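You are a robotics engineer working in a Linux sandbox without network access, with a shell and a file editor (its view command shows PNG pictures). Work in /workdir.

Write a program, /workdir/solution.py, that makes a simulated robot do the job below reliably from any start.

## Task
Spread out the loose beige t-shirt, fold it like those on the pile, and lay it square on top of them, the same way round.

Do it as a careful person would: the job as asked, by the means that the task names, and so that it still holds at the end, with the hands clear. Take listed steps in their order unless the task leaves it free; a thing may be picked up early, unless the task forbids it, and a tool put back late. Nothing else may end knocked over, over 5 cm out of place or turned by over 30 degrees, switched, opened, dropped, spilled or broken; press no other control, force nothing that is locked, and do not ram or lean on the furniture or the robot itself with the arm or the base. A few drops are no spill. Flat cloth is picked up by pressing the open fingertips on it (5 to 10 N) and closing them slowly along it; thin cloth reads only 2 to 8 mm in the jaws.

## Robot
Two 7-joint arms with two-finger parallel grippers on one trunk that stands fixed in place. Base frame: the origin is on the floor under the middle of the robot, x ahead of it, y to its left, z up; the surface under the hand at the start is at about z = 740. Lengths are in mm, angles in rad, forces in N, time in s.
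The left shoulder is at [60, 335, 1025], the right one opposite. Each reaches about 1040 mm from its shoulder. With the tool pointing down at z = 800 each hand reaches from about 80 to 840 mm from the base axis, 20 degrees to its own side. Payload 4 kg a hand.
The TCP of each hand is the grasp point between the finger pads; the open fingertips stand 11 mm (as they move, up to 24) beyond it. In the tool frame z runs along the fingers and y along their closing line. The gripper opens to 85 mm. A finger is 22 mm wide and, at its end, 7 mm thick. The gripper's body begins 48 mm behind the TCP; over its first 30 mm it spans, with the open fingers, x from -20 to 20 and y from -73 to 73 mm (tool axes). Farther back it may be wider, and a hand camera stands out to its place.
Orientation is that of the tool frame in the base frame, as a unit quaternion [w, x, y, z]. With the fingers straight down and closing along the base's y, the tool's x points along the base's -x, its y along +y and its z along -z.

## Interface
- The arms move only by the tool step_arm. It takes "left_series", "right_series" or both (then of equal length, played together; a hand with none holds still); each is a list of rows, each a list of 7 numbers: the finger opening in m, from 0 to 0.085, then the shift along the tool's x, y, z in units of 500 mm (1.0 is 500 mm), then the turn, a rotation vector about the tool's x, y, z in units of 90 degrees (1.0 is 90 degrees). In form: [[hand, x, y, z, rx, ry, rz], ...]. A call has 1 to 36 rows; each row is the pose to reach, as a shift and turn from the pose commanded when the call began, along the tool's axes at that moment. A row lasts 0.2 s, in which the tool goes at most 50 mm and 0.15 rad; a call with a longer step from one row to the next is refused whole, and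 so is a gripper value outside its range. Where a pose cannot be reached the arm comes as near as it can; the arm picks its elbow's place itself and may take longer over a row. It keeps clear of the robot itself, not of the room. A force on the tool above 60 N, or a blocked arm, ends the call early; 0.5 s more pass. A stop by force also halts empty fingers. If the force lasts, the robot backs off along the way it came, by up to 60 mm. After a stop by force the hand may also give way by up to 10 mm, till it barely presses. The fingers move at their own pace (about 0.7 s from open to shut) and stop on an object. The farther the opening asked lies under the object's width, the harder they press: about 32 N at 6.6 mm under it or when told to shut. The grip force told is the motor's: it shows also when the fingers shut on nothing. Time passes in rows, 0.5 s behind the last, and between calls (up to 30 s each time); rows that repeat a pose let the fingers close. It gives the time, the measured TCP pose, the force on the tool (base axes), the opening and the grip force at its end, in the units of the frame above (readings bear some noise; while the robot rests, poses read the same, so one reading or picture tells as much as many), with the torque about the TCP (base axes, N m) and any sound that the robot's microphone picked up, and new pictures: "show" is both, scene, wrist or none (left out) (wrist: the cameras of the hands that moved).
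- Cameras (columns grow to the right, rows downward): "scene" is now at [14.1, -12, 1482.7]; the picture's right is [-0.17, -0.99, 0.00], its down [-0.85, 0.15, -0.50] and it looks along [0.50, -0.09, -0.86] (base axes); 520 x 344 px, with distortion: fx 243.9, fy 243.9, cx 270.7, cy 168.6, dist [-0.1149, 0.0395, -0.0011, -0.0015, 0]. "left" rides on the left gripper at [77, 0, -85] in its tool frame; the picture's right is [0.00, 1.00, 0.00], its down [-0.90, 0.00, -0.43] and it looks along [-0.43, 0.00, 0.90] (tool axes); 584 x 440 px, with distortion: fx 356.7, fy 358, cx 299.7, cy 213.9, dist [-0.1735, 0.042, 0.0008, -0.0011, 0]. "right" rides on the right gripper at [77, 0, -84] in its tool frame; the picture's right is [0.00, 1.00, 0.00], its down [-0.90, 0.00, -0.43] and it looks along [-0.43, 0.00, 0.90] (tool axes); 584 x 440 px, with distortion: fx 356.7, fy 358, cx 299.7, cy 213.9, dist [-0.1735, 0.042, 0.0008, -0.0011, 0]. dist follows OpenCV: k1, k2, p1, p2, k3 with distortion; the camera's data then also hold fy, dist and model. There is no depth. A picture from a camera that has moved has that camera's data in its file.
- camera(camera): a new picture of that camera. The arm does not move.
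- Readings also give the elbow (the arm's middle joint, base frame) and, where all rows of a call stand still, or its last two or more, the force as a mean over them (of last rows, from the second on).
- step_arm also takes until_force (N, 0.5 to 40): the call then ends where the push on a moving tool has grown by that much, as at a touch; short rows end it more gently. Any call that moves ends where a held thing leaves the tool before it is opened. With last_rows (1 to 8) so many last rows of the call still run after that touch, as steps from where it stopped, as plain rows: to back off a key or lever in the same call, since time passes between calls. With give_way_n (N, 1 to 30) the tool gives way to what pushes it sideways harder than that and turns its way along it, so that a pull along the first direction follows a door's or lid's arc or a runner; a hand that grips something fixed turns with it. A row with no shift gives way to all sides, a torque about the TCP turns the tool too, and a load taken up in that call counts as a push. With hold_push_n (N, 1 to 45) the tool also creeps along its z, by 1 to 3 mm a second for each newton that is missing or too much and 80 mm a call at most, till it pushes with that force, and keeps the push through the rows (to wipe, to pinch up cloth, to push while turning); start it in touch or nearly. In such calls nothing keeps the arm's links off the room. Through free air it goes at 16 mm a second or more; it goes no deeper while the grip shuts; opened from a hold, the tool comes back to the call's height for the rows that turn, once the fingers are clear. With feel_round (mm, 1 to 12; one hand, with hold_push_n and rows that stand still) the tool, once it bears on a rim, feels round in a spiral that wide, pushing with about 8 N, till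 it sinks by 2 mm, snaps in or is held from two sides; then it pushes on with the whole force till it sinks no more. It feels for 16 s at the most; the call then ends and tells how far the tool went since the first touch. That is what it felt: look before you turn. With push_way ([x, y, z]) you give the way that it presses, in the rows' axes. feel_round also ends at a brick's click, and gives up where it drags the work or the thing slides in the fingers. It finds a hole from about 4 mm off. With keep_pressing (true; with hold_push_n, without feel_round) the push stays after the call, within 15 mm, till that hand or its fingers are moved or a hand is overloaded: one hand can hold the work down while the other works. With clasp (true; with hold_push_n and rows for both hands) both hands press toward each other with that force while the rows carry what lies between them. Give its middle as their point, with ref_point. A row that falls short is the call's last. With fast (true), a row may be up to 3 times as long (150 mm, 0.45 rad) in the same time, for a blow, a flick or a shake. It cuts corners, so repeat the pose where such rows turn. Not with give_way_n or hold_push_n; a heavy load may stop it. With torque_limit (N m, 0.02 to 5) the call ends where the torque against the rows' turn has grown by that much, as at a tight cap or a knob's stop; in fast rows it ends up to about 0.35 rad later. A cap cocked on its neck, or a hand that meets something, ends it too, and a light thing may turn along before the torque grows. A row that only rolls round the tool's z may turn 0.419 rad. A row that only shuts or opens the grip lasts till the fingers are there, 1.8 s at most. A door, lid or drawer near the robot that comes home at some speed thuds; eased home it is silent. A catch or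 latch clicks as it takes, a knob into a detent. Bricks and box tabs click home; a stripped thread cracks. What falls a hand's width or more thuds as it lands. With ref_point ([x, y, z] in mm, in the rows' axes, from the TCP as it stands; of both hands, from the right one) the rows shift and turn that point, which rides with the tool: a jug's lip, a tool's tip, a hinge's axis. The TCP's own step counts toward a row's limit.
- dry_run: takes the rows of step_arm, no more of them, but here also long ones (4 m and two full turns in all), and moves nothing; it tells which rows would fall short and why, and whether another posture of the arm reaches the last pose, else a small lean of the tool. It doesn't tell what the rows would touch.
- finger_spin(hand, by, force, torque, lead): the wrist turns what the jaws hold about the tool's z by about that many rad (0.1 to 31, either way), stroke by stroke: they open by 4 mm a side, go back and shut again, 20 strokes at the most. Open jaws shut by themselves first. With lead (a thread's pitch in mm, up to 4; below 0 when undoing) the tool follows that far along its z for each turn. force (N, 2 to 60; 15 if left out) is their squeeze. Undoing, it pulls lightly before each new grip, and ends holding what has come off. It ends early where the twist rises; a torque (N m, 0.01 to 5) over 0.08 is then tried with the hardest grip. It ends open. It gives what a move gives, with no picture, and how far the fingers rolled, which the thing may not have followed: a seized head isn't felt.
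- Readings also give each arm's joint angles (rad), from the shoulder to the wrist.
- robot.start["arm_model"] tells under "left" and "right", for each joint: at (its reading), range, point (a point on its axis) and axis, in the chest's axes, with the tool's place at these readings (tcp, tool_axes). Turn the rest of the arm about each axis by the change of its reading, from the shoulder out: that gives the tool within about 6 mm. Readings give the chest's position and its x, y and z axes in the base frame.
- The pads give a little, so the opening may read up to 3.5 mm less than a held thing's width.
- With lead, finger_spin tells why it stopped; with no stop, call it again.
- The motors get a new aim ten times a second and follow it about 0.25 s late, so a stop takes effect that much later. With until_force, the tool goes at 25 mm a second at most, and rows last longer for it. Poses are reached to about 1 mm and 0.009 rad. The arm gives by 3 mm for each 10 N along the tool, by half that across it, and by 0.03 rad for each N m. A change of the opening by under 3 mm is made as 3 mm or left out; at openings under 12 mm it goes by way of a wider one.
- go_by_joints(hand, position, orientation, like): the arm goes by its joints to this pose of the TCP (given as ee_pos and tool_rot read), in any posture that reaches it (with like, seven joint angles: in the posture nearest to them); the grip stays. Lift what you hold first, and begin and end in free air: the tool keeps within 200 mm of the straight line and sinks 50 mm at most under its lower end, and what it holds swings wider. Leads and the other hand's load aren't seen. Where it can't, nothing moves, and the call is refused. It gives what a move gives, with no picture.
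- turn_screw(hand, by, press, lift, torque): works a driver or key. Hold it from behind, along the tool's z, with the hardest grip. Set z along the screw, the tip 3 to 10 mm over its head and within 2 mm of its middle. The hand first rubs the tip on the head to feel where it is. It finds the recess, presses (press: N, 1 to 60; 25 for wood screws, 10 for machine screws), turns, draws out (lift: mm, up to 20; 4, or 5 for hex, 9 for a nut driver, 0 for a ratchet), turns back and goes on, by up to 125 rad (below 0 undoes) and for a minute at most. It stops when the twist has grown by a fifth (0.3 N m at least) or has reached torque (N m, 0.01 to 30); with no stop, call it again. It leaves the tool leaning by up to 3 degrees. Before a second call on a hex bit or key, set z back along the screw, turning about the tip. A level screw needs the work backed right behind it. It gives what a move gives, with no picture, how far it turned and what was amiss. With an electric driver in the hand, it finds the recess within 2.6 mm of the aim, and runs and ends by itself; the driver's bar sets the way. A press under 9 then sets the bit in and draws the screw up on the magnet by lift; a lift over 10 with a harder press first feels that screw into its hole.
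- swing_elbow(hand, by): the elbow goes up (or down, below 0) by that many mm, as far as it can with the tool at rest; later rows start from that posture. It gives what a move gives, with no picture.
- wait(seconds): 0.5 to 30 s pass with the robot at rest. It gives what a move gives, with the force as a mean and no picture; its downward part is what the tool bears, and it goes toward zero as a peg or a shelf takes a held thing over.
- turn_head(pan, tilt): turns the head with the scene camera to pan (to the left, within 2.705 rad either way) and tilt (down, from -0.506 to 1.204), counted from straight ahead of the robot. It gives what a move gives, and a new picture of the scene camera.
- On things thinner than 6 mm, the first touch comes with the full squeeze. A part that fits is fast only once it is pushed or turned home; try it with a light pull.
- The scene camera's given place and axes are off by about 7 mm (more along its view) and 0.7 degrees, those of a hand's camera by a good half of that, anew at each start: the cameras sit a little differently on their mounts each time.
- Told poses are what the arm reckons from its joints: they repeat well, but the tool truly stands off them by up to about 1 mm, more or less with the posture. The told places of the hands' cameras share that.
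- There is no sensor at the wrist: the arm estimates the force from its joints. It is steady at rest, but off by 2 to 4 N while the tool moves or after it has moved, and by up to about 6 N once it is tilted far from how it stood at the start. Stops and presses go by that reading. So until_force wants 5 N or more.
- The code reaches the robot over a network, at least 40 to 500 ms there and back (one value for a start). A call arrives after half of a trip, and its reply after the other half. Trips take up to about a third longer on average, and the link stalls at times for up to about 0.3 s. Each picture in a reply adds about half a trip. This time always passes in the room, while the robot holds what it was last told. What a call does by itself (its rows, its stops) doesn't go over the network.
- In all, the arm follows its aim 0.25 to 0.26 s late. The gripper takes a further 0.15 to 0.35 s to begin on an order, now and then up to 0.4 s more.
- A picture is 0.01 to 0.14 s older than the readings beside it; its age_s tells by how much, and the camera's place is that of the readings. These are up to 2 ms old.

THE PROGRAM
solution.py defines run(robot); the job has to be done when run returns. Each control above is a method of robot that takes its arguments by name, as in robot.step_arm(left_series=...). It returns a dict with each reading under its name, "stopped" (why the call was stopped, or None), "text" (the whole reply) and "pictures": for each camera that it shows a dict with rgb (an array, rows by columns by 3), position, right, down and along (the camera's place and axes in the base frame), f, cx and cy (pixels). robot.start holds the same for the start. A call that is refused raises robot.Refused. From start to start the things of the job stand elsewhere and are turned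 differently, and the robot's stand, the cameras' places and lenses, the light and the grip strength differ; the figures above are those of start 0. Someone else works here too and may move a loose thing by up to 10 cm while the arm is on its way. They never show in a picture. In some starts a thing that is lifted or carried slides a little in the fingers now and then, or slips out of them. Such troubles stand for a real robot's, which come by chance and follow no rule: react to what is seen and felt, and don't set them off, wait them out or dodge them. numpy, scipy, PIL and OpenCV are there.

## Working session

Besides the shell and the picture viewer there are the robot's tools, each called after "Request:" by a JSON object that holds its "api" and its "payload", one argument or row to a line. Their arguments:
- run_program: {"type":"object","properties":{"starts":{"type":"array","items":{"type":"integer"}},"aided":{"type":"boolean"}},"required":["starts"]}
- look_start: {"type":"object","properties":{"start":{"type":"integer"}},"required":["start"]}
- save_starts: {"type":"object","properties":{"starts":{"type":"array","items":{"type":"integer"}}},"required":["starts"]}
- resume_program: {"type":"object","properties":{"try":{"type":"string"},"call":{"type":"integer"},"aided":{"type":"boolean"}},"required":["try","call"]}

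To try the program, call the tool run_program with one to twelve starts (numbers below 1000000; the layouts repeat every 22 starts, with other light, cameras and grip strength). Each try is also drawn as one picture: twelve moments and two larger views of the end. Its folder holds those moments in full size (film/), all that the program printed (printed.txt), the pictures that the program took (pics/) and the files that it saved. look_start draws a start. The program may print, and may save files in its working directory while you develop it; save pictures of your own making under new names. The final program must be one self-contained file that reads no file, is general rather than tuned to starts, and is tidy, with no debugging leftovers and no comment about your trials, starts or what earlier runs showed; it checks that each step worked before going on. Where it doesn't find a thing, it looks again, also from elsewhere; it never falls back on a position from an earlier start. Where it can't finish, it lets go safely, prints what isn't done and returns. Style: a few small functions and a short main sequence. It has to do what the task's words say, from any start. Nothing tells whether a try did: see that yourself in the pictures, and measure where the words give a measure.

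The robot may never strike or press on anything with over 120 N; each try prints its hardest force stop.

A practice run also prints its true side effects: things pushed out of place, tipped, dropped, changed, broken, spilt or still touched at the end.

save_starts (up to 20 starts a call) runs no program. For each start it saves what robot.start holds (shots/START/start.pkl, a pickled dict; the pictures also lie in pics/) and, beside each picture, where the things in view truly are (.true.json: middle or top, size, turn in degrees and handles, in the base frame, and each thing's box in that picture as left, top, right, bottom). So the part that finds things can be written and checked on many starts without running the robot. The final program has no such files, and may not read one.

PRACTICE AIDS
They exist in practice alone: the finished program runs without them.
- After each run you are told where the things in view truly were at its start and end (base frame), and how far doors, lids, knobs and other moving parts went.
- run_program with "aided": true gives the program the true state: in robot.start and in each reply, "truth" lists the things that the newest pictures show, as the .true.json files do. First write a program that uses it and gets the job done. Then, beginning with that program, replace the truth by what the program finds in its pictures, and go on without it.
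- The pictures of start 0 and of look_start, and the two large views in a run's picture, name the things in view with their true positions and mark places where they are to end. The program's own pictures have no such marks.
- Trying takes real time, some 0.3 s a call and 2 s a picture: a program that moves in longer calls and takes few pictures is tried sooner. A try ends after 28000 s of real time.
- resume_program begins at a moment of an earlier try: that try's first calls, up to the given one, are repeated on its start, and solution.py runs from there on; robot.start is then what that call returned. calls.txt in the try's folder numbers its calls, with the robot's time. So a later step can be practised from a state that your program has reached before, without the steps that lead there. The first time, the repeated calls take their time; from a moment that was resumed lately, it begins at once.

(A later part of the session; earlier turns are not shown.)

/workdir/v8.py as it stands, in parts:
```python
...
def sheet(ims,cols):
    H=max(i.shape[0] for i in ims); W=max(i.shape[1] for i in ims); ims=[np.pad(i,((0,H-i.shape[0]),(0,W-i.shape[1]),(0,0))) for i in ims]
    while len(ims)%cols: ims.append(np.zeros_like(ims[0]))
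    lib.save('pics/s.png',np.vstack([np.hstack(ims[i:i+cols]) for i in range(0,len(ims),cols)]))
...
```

View /workdir/pics/s.png

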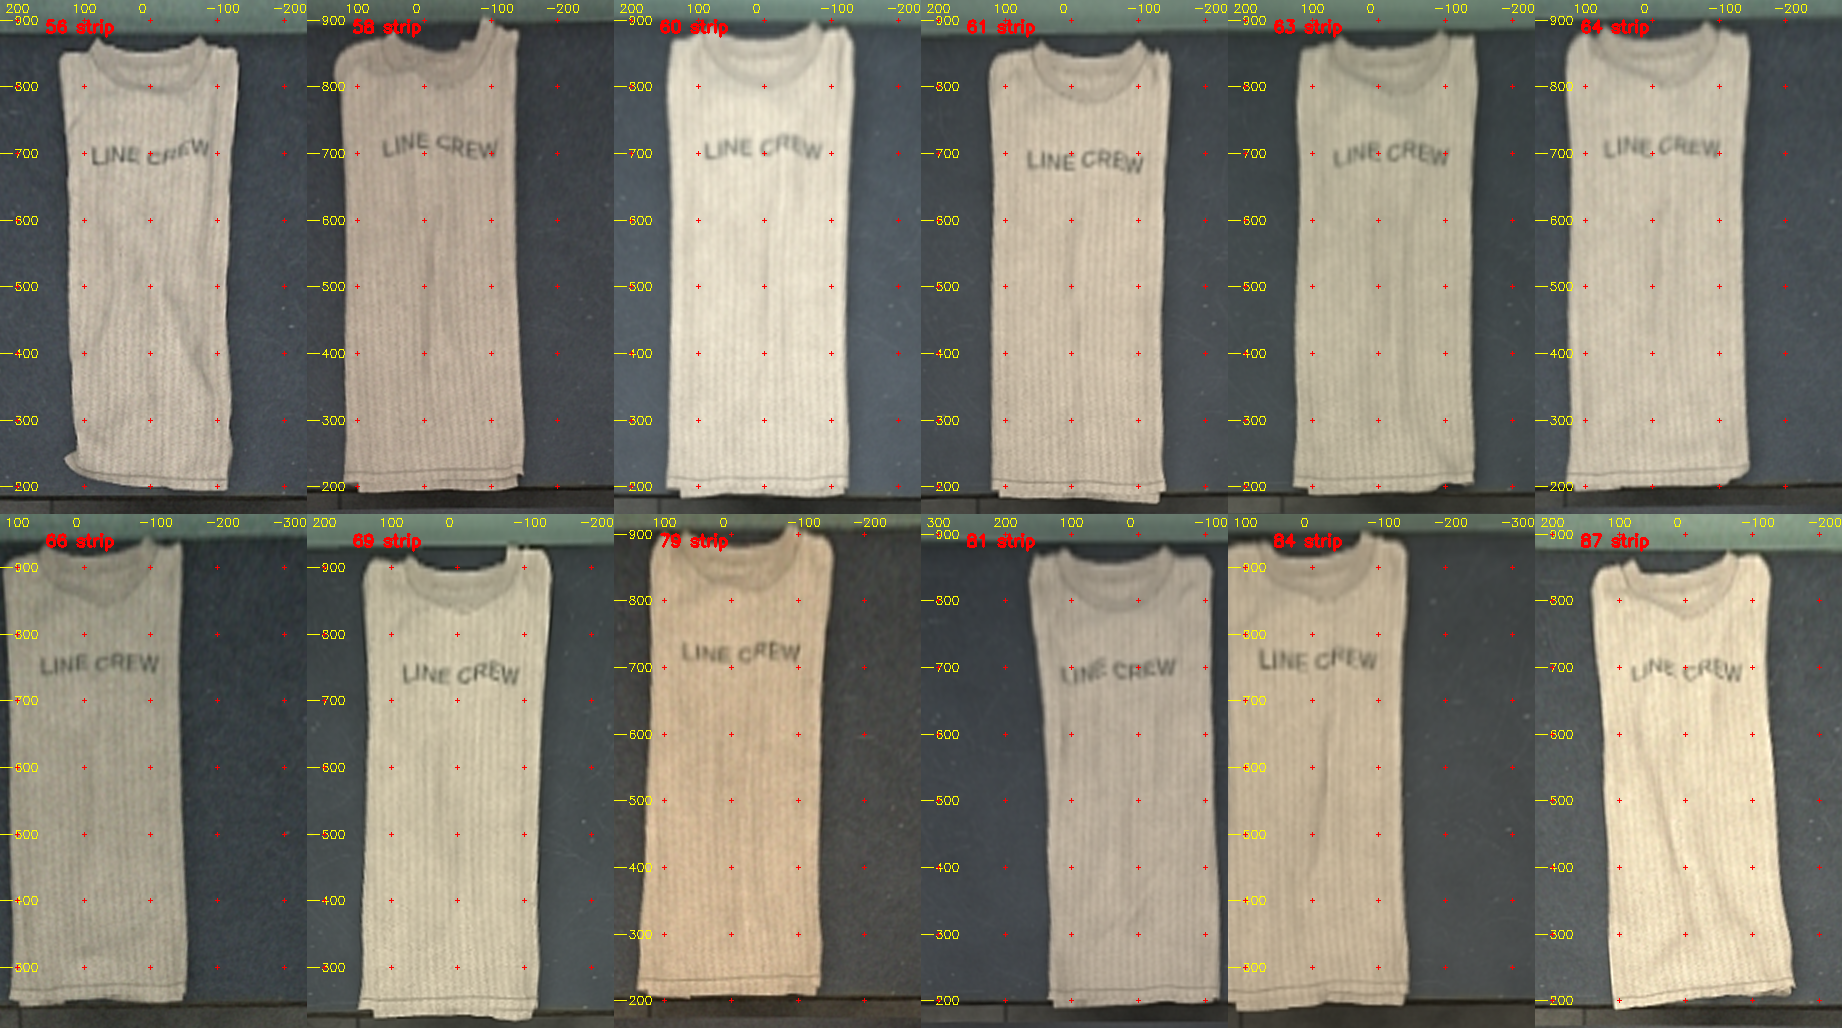

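```bash
cd /workdir && python tg.py 27 "flat:scene:0,flat:scene:1,left folded,strip" -50,760,-420,420 1.9 4 56,69,87,60; for k in 56 69 87 60; do echo $k; grep -E "SEE|fold_side.*(pinch.grip|shift)" runs/027_start$k/log.txt | sed 's/J\[[^]]*\]//g' | cut -c1-170 | sed -n 4,15p; done
```

```text
56
SEE flat 6.6 [800.  -14.7] 1.2 {'end': 623} far 900.0 top 768.0 pile [ 422.8 -490.3] [362.  280.8] 1.0
SEE flat 7.2 [858.9  -2.6] 0.2 {'end': 675} far 900.0 top 768.0 pile [ 422.8 -490.3] [362.  280.8] 1.0
[72] fold_side.pinch.grip t=172.5 real=63 l:[815, 119, 767] F[-1, 0, 7] g7.6  r:[241, 118, 766] F[0, -1, 8] g6.4  
[73] fold_side.shift t=178.2 real=66 l:[818, 142, 769] F[0, -6, 1] g7.6  r:[234, 141, 769] F[1, -3, 2] g3.1  
[75] fold_side.release.shift t=181.6 real=12 l:[818, 143, 854] F[0, -2, -2] g25.2  r:[234, 141, 859] F[1, 0, 0] g25.2  
SEE left folded 6.2 [860.7  45.3] -0.5 {'left': 100, 'end': 656} far 900.0 top 768.0 pile [ 422.8 -490.3] [362.  280.8] 1.0
[85] fold_side.pinch.grip t=207.4 real=55 l:[246, -78, 766] F[1, 1, 9] g4.8  r:[815, -89, 767] F[0, -1, 5] g3.1  
[86] fold_side.shift t=213.2 real=64 l:[238, -102, 768] F[2, 4, 2] g4.8  r:[819, -112, 769] F[0, 2, 4] g3.1  
[88] fold_side.release.shift t=216.3 real=12 l:[238, -102, 857] F[0, 0, -1] g24.9  r:[818, -113, 856] F[0, 0, 0] g25.2  
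SEE strip 5.1 [863.    6.9] 0.4 {'left': 124, 'right': 120, 'end': 658} far 900.0 top 768.0 pile [ 422.8 -490.3] [362.  280.8] 1.0
SEE folded 4.6 [643.8  10.3] -0.2 {'left': 129, 'right': 136, 'end': 348} far 900.0 top 768.0 pile [ 422.8 -490.3] [362.  280.8] 1.0
SEE folded 13.8 [632.7   7.7] 1.8 {'left': 145, 'right': 160, 'end': 306} far 900.0 top 768.0 pile [ 423.1 -490.3] [361.  281.3] 0.9
69
SEE flat 6.5 [831.6 -28.4] -0.1 {'end': 618} far 946.0 top 764.0 pile [ 470.1 -490.6] [361.8 280.6] 0.6
SEE flat 7.6 [905.2  -8.3] -0.3 {'end': 675} far 946.0 top 764.0 pile [ 470.1 -490.6] [361.8 280.6] 0.6
[72] fold_side.pinch.grip t=188.4 real=65 l:[861, 115, 768] F[-2, 2, 7] g4.5  r:[288, 118, 766] F[1, -1, 7] g4.5  
[73] fold_side.shift t=194.2 real=139 l:[864, 136, 771] F[-1, -3, 3] g4.5  r:[282, 141, 770] F[1, -4, 4] g3.8  
[75] fold_side.release.shift t=197.8 real=23 l:[864, 138, 856] F[2, 0, -1] g25.6  r:[281, 141, 858] F[-1, -1, -1] g25.3  
SEE left folded 3.9 [903.9  20.6] -1.7 {'left': 121, 'end': 669} far 946.0 top 764.0 pile [ 470.1 -490.6] [361.8 280.6] 0.6
[85] fold_side.pinch.grip t=231.2 real=55 l:[284, -84, 767] F[1, 0, 7] g4.8  r:[857, -107, 767] F[-2, -4, 6] g3.5  
[86] fold_side.shift t=237.1 real=64 l:[275, -108, 769] F[1, 2, 3] g5.1  r:[860, -128, 770] F[0, 2, 0] g3.5  
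[88] fold_side.release.shift t=241.5 real=14 l:[275, -108, 858] F[0, 0, 0] g25.0  r:[860, -130, 856] F[0, -1, -2] g25.0  
SEE strip 5.0 [906.5 -18.9] -1.9 {'left': 141, 'right': 121, 'end': 672} far 946.0 top 764.0 pile [ 470.1 -490.6] [361.8 280.6] 0.6
SEE folded 3.5 [692.9  -7.9] -2.2 {'left': 145, 'right': 133, 'end': 351} far 946.0 top 764.0 pile [ 470.1 -490.6] [361.8 280.6] 0.6
SEE folded 9.9 [677.9 -16.3] -5.4 {'left': 167, 'right': 161, 'end': 300} far 946.0 top 764.0 pile [ 471.4 -490.5] [361.3 281.3] 0.8
87
SEE flat 6.4 [800.4 -18.2] 1.8 {'end': 624} far 898.0 top 768.0 pile [ 420.5 -491. ] [360.1 280.5] 0.5
SEE flat 7.8 [847.4  -6.6] 2.3 {'end': 671} far 898.0 top 768.0 pile [ 420.5 -491. ] [360.1 280.5] 0.5
[72] fold_side.pinch.grip t=181.6 real=63 l:[796, 111, 768] F[-4, 1, 8] g3.1  r:[226, 92, 766] F[-1, -1, 9] g3.1  
[73] fold_side.shift t=187.4 real=67 l:[800, 136, 772] F[0, -2, 4] g3.1  r:[218, 116, 769] F[1, -2, 2] g3.1  
[75] fold_side.release.shift t=190.5 real=11 l:[799, 138, 859] F[-1, 1, 3] g25.2  r:[217, 116, 857] F[0, 0, 1] g25.2  
SEE left folded 4.5 [856.2  33.9] 2.8 {'left': 123, 'end': 662} far 898.0 top 768.0 pile [ 420.5 -491. ] [360.1 280.5] 0.5
[85] fold_side.pinch.grip t=220.4 real=111 l:[246, -117, 767] F[-1, 1, 8] g4.4  r:[820, -89, 767] F[-2, 2, 6] g4.4  
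[86] fold_side.shift t=226.1 real=62 l:[240, -141, 771] F[1, 2, 7] g4.4  r:[825, -114, 770] F[-2, 1, 4] g3.6  
[88] fold_side.release.shift t=229.6 real=12 l:[240, -140, 859] F[-1, 1, 0] g25.2  r:[824, -117, 852] F[0, -2, -3] g24.4  
SEE strip 4.7 [858.4   7.9] 3.3 {'left': 133, 'right': 126, 'end': 660} far 898.0 top 768.0 pile [ 420.5 -491. ] [360.1 280.5] 0.5
SEE folded 6.7 [646.4  -0.2] 4.4 {'left': 146, 'right': 146, 'end': 355} far 898.0 top 768.0 pile [ 420.5 -491. ] [360.1 280.5] 0.5
SEE folded 7.5 [632.  -13.3] 3.5 {'left': 155, 'right': 146, 'end': 304} far 898.0 top 768.0 pile [ 420.3 -490.8] [360.5 281.1] 0.5
60
SEE flat 9.7 [797.8 -27. ] -0.2 {'end': 622} far 902.0 top 768.0 pile [ 422.1 -491.3] [359.7 280.4] 0.6
SEE flat 8.2 [862.7  -6.1] 0.2 {'end': 675} far 902.0 top 768.0 pile [ 422.1 -491.3] [359.7 280.4] 0.6
[72] fold_side.pinch.grip t=204.7 real=58 l:[818, 116, 768] F[-1, 2, 6] g4.0  r:[245, 115, 767] F[0, 0, 7] g4.8  
[73] fold_side.shift t=210.6 real=64 l:[822, 138, 770] F[1, -4, 3] g4.0  r:[238, 138, 770] F[2, -2, 2] g4.8  
[75] fold_side.release.shift t=214.9 real=14 l:[820, 139, 856] F[1, -2, -2] g25.2  r:[238, 137, 858] F[-1, 1, -2] g24.8  
SEE left folded 3.9 [866.3  28.8] 0.3 {'left': 124, 'end': 672} far 902.0 top 768.0 pile [ 422.1 -491.3] [359.7 280.4] 0.6
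[85] fold_side.pinch.grip t=249.0 real=63 l:[250, -93, 766] F[-1, 1, 7] g4.0  r:[823, -93, 769] F[1, 0, 6] g2.8  
[87] fold_side.pinch.release.shift t=252.5 real=10 l:[250, -93, 766] F[-1, 2, 7] g4.0  r:[820, -95, 804] F[0, 1, -1] g49.6  
[91] fold_side.pinch.grip t=260.4 real=35 l:[250, -93, 766] F[-1, 1, 7] g4.0  r:[811, -97, 768] F[-2, -4, 10] g3.6  
[92] fold_side.shift t=266.4 real=79 l:[242, -117, 770] F[2, 4, 1] g4.4  r:[814, -116, 770] F[0, 7, 5] g3.6  
[94] fold_side.release.shift t=270.3 real=20 l:[242, -117, 860] F[-1, 1, -1] g25.2  r:[813, -119, 853] F[0, 1, -1] g25.6  
SEE strip 3.3 [867.2  -0.3] 0.0 {'left': 134, 'right': 130, 'end': 675} far 902.0 top 768.0 pile [ 422.1 -491.3] [359.7 280.4] 0.6
```

View /workdir/pics/s.png

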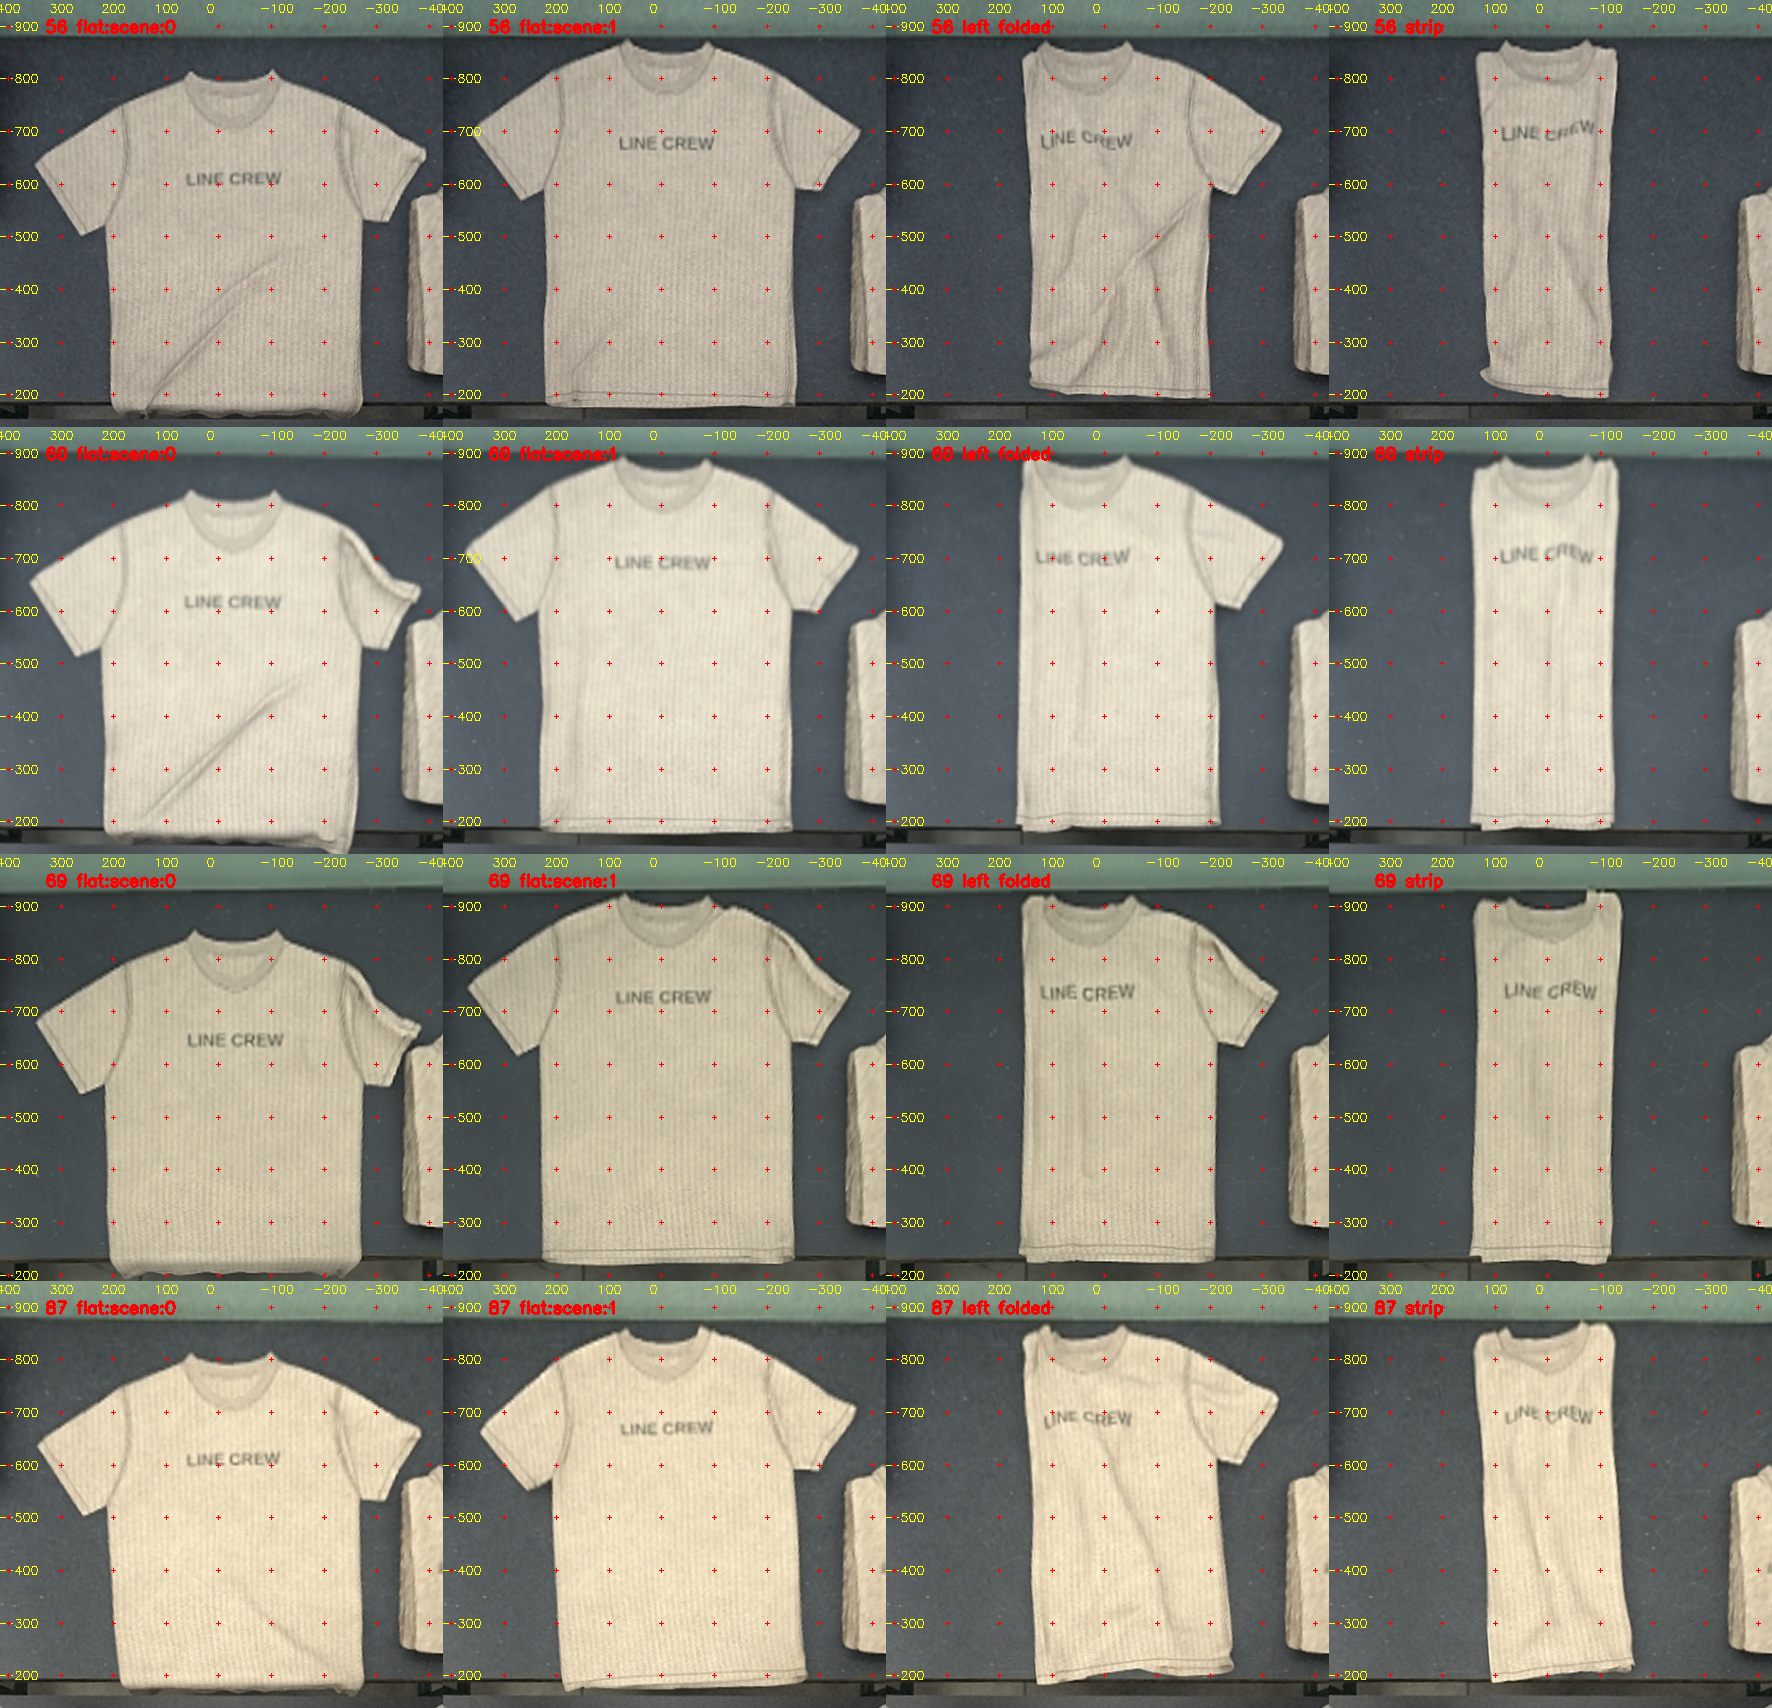

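```bash
cd /workdir && for f in e1 e2 e3 e4 e5 e6 e7 e8 e9 e10 e11 e12 e13; do echo "== $f $(wc -l < $f.py): $(grep -E '^def |#' $f.py | cut -c1-110 | tr '\n' ';')"; done; cat x0.py x2.py; ls runs | tr '\n' ' ' | cut -c1-1500
```

```text
== e1 12: def run(robot):;
== e2 24: def run(robot):;
== e3 27: def run(robot):;
== e4 37: def run(robot):;
== e5 7: def run(robot):;
== e6 37: def run(robot):;        # sleeve;        # hem;
== e7 44: def run(robot):;        # sleeve;        # hem;
== e8 42: def run(robot):;
== e9 27: def run(robot):;
== e10 20: def run(robot):;
== e11 71: def run(robot):;        # sleeve;        # hem;
== e12 27: def run(robot):;
== e13 12: def run(robot):;

# ---- experiment on the last grasp
def restore(robot, arms, runs):
    import glob
    bench=Bench(robot,arms)
    for r in glob.glob(f'/workdir/runs/{runs}_*'):
        for l in _pk.load(open(r+'/log.pkl','rb')):
            if 'errors' in l and l['t']==robot.start['t'] and np.abs(l['pictures']['scene']['rgb'].astype(int)-robot.start['pictures']['scene']['rgb']).mean()<8:
                bench.errors=l['errors']; line=[x for x in open(r+'/log.txt') if x.startswith('SEE')][0]
                w=line.replace('[',' ').replace(']',' ').split(); bench.far_edge=float(w[w.index('far')+1]); bench.top=float(w[w.index('top')+1])
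                p=np.array([float(w[w.index('pile')+i]) for i in (1,2)])
                bench.measure_pile(bench.from_above(p,bench.top),p)
                return bench,int(r.split('start')[-1])
def tr(arms):
    for t in arms.state.get('truth') or []:
        if 'own_corners' in t: return np.int_(t['own_corners']).tolist(),np.int_(t['neck']).tolist()
def _main(robot):
    arms=Arms(robot); bench,k=restore(robot,arms,'022'); _log('START',k,_tm.ctime())
    lay_on_pile(arms,bench,bench.shirt()); arms.park(); bench.from_above(bench.pile.middle(), bench.top + 20); _PICS[-1]['tag']='end'; _log(tr(arms))
002_start1 004_start0 005_start0 006_start0 006_start1 006_start2 007_start0 007_start1 007_start10 007_start11 007_start2 007_start3 007_start4 007_start5 007_start6 007_start7 007_start8 007_start9 008_start0 008_start1 008_start10 008_start11 008_start2 008_start3 008_start4 008_start5 008_start6 008_start7 008_start8 008_start9 009_start0 010_start0 010_start1 010_start10 010_start11 010_start2 010_start3 010_start4 010_start5 010_start6 010_start7 010_start8 010_start9 011_start0 011_start1 011_start10 011_start11 011_start2 011_start3 011_start4 011_start5 011_start6 011_start7 011_start8 011_start9 012_start0 012_start1 012_start10 012_start11 012_start2 012_start3 012_start4 012_start5 012_start6 012_start7 012_start8 012_start9 013_start0 013_start1 013_start2 013_start3 013_start4 013_start5 013_start6 013_start7 014_start1 015_start0 015_start11 015_start2 015_start9 016_start0 016_start1 016_start10 016_start11 016_start2 016_start3 016_start4 016_start5 016_start6 016_start7 016_start8 016_start9 017_start5 018_start5 019_start34 019_start35 019_start36 019_start37 019_start38 019_start39 019_start40 019_start41 019_start42 019_start43 020_start44 020_start45 020_start46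 020_start47 020_start48 020_start49 020_start53 020_start55 020_start57 020_start59 020_start62 020_start65 021_start44 021_start45 021_start46 021_start47 021_start48 021_start49 021_start53 021_start55 021_start57 021_start59 022_start22 022_start23 022_start24 022_start25 022_start26 022_start
```

```bash
cd /workdir && for r in runs/022_* runs/027_*; do echo "${r##*/} $(grep -E 'fold_side.shift' $r/log.txt | grep -o ' g[0-9.]*' | tr -d '\n') | $(grep -E 'fold_side.pinch.grip' $r/log.txt | grep -o ' g[0-9.]*' | tr -d '\n') | $(grep -E 'fold_in_half.shift' $r/log.txt | grep -o ' g[0-9.]*' | tr -d '\n')"; done; python tg.py 27 "left folded,right folded" -30,740,-400,260 2 6
```

```text
022_start22  g4.6 g4.9 g3.0 g3.0 |  g4.9 g6.1 g5.3 g5.3 |  g3.4 g4.6
022_start23  g3.5 g5.5 g4.5 g4.5 |  g4.0 g5.5 g4.5 g4.5 |  g6.0 g3.5
022_start24  g4.4 g4.4 g3.2 g3.2 |  g4.4 g4.0 g3.2 g3.6 |  g5.2 g4.4
022_start25  |  | 
022_start26  g4.4 g3.6 g3.2 g2.7 |  g4.8 g5.6 g5.6 g4.1 |  g6.5 g3.2
022_start27  |  | 
022_start28  g3.5 g3.1 g3.5 g2.4 |  g3.5 g4.9 g3.8 g4.5 |  g3.1 g3.1
022_start29  g2.9 g3.6 g3.6 g4.0 |  g5.2 g3.6 g6.4 g4.4 |  g5.2 g3.6
022_start30  g3.5 g4.9 g3.8 g3.1 |  g3.8 g4.9 g3.8 g3.1 |  g4.9 g4.9
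022_start31  g3.6 g4.0 g4.0 g3.6 |  g3.6 g4.0 g4.3 g3.6 |  g4.3 g3.6
022_start32  g4.4 g4.1 g3.1 g5.1 |  g4.8 g4.1 g3.1 g4.8 |  g4.8 g4.1
022_start33  g3.4 g3.4 g3.4 g4.6 |  g3.4 g3.0 g4.6 g4.6 |  g3.4 g3.4
027_start56  g7.6 g3.1 g4.8 g3.1 |  g7.6 g6.4 g4.8 g3.1 |  g3.6 g2.5
027_start58  g2.3 g3.0 g3.4 g4.6 |  g4.6 g3.0 g3.4 g4.9 |  g4.9 g4.2
027_start60  g4.0 g4.8 g4.4 g3.6 |  g4.0 g4.8 g4.0 g2.8 g4.0 g3.6 |  g4.4 g3.2
027_start61  g4.0 g4.8 g3.3 g4.0 |  g4.0 g4.4 g5.9 g4.0 |  g3.3 g3.3
027_start63  g3.2 g4.0 g3.6 g4.0 |  g6.8 g4.0 g7.2 g4.0 |  g5.2 g3.6
027_start64  g4.0 g4.9 g3.2 g4.0 |  g4.3 g4.3 g5.2 g4.3 |  g5.2 g3.6
027_start66  g3.6 g3.1 g3.1 g3.9 |  g3.6 g3.1 g4.8 g3.9 |  g4.8 g4.5
027_start69  g4.5 g3.8 g5.1 g3.5 |  g4.5 g4.5 g4.8 g3.5 |  g3.5 g3.8
027_start79  g5.1 g4.8 g3.2 g4.5 |  g5.8 g4.5 g6.7 g4.8 |  g3.8 g3.8
027_start81  g4.9 g3.2 g4.1 g3.2 |  g4.3 g3.5 g4.1 g6.4 |  g4.1 g4.3
027_start84  g3.5 g4.5 g3.2 g2.8 |  g4.0 g4.5 g5.5 g5.2 |  g6.5 g3.5
027_start87  g3.1 g3.1 g4.4 g3.6 |  g3.1 g3.1 g4.4 g4.4 |  g4.4 g4.4
```

View /workdir/pics/s.png

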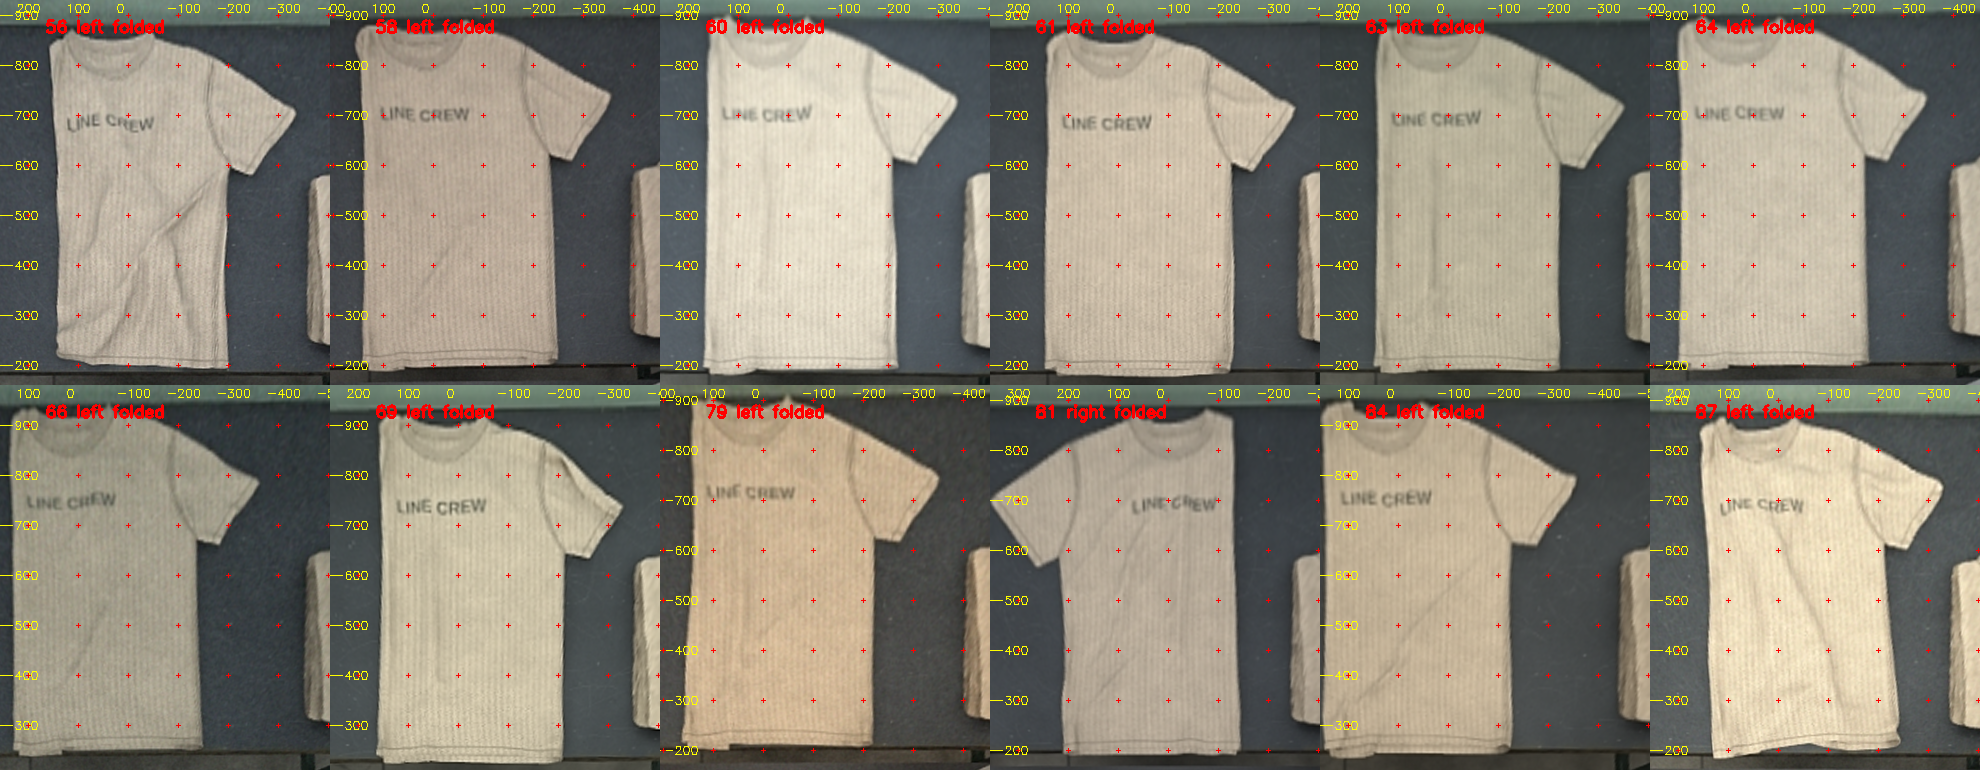

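```bash
cd /workdir && cat > v17.py <<'E'
import sys
from v8 import *
ims=[]
for k in sys.argv[2].split(','):
    L=pickle.load(open(f'runs/{int(sys.argv[1]):03d}_start{k}/log.pkl','rb'))
    for tag,cam,box in (('check_pile.from_above','right',(10,290,160,440)),):
        l=[l for l in L if l['tag']==tag][-1]; a,b,c,d=box
        ims.append(cv2.resize(l['pictures'][cam]['rgb'][a:b,c:d],None,fx=1.8,fy=1.8,interpolation=cv2.INTER_CUBIC))
sheet(ims,4)
E
python v17.py 27 61,66,63,84; python -c "
from PIL import Image
print(Image.open('runs/027_start61/film.png').size, Image.open('runs/027_start61/film/'+sorted(__import__('os').listdir('runs/027_start61/film'))[-1]).size)"; ls runs/027_start61/film; grep lay_on runs/027_start61/log.txt | sed 's/J\[[^]]*\]//g'
```

```text
(1280, 1000) (640, 400)
00_0s.png
01_21s.png
02_43s.png
03_64s.png
04_86s.png
05_105s.png
06_156s.png
07_180s.png
08_228s.png
09_266s.png
10_315s.png
11_366s.png
[124] lay_on_pile.from_above t=307.6 real=4 l:[560, 480, 1120] F[0, 0, -1] g29.9  r:[357, -492, 1268] F[0, -1, -1] g0.0  
[125] lay_on_pile.from_above t=311.4 real=5 l:[560, 480, 1120] F[0, 0, -1] g30.4  r:[414, -2, 1260] F[0, 0, 1] g0.0  
[126] lay_on_pile.approach.hover t=315.2 real=4 l:[546, 134, 815] F[-1, 2, 2] g60.5  r:[538, -136, 815] F[1, 1, 2] g59.6  
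[127] lay_on_pile.pinch.press.hover t=317.1 real=6 l:[545, 133, 781] F[-1, 2, 2] g60.1  r:[538, -137, 780] F[1, 0, 4] g59.6  
[128] lay_on_pile.pinch.press.grip t=318.5 real=10 l:[544, 129, 773] F[-2, 2, 0] g60.1  r:[538, -134, 773] F[1, 0, 3] g59.6  
[129] lay_on_pile.pinch.grip t=320.9 real=51 l:[545, 126, 770] F[-2, 2, 10] g3.5  r:[539, -128, 773] F[-1, 2, 12] g7.3  
[130] lay_on_pile.carry t=325.6 real=76 l:[372, 131, 1111] F[-1, 0, -1] g3.5  r:[368, -126, 1110] F[-1, 2, 1] g6.4  
[131] lay_on_pile.carry t=333.4 real=78 l:[471, -363, 816] F[-3, 0, 2] g3.5  r:[474, -618, 815] F[-1, 0, 7] g6.4  
[132] lay_on_pile.grip t=335.3 real=18 l:[471, -363, 814] F[-1, 1, -1] g29.7  r:[474, -618, 815] F[1, -1, 3] g30.4  
[133] lay_on_pile.shift t=337.1 real=9 l:[443, -341, 870] F[-2, 1, 0] g29.7  r:[448, -640, 868] F[1, 0, 1] g30.4  
```

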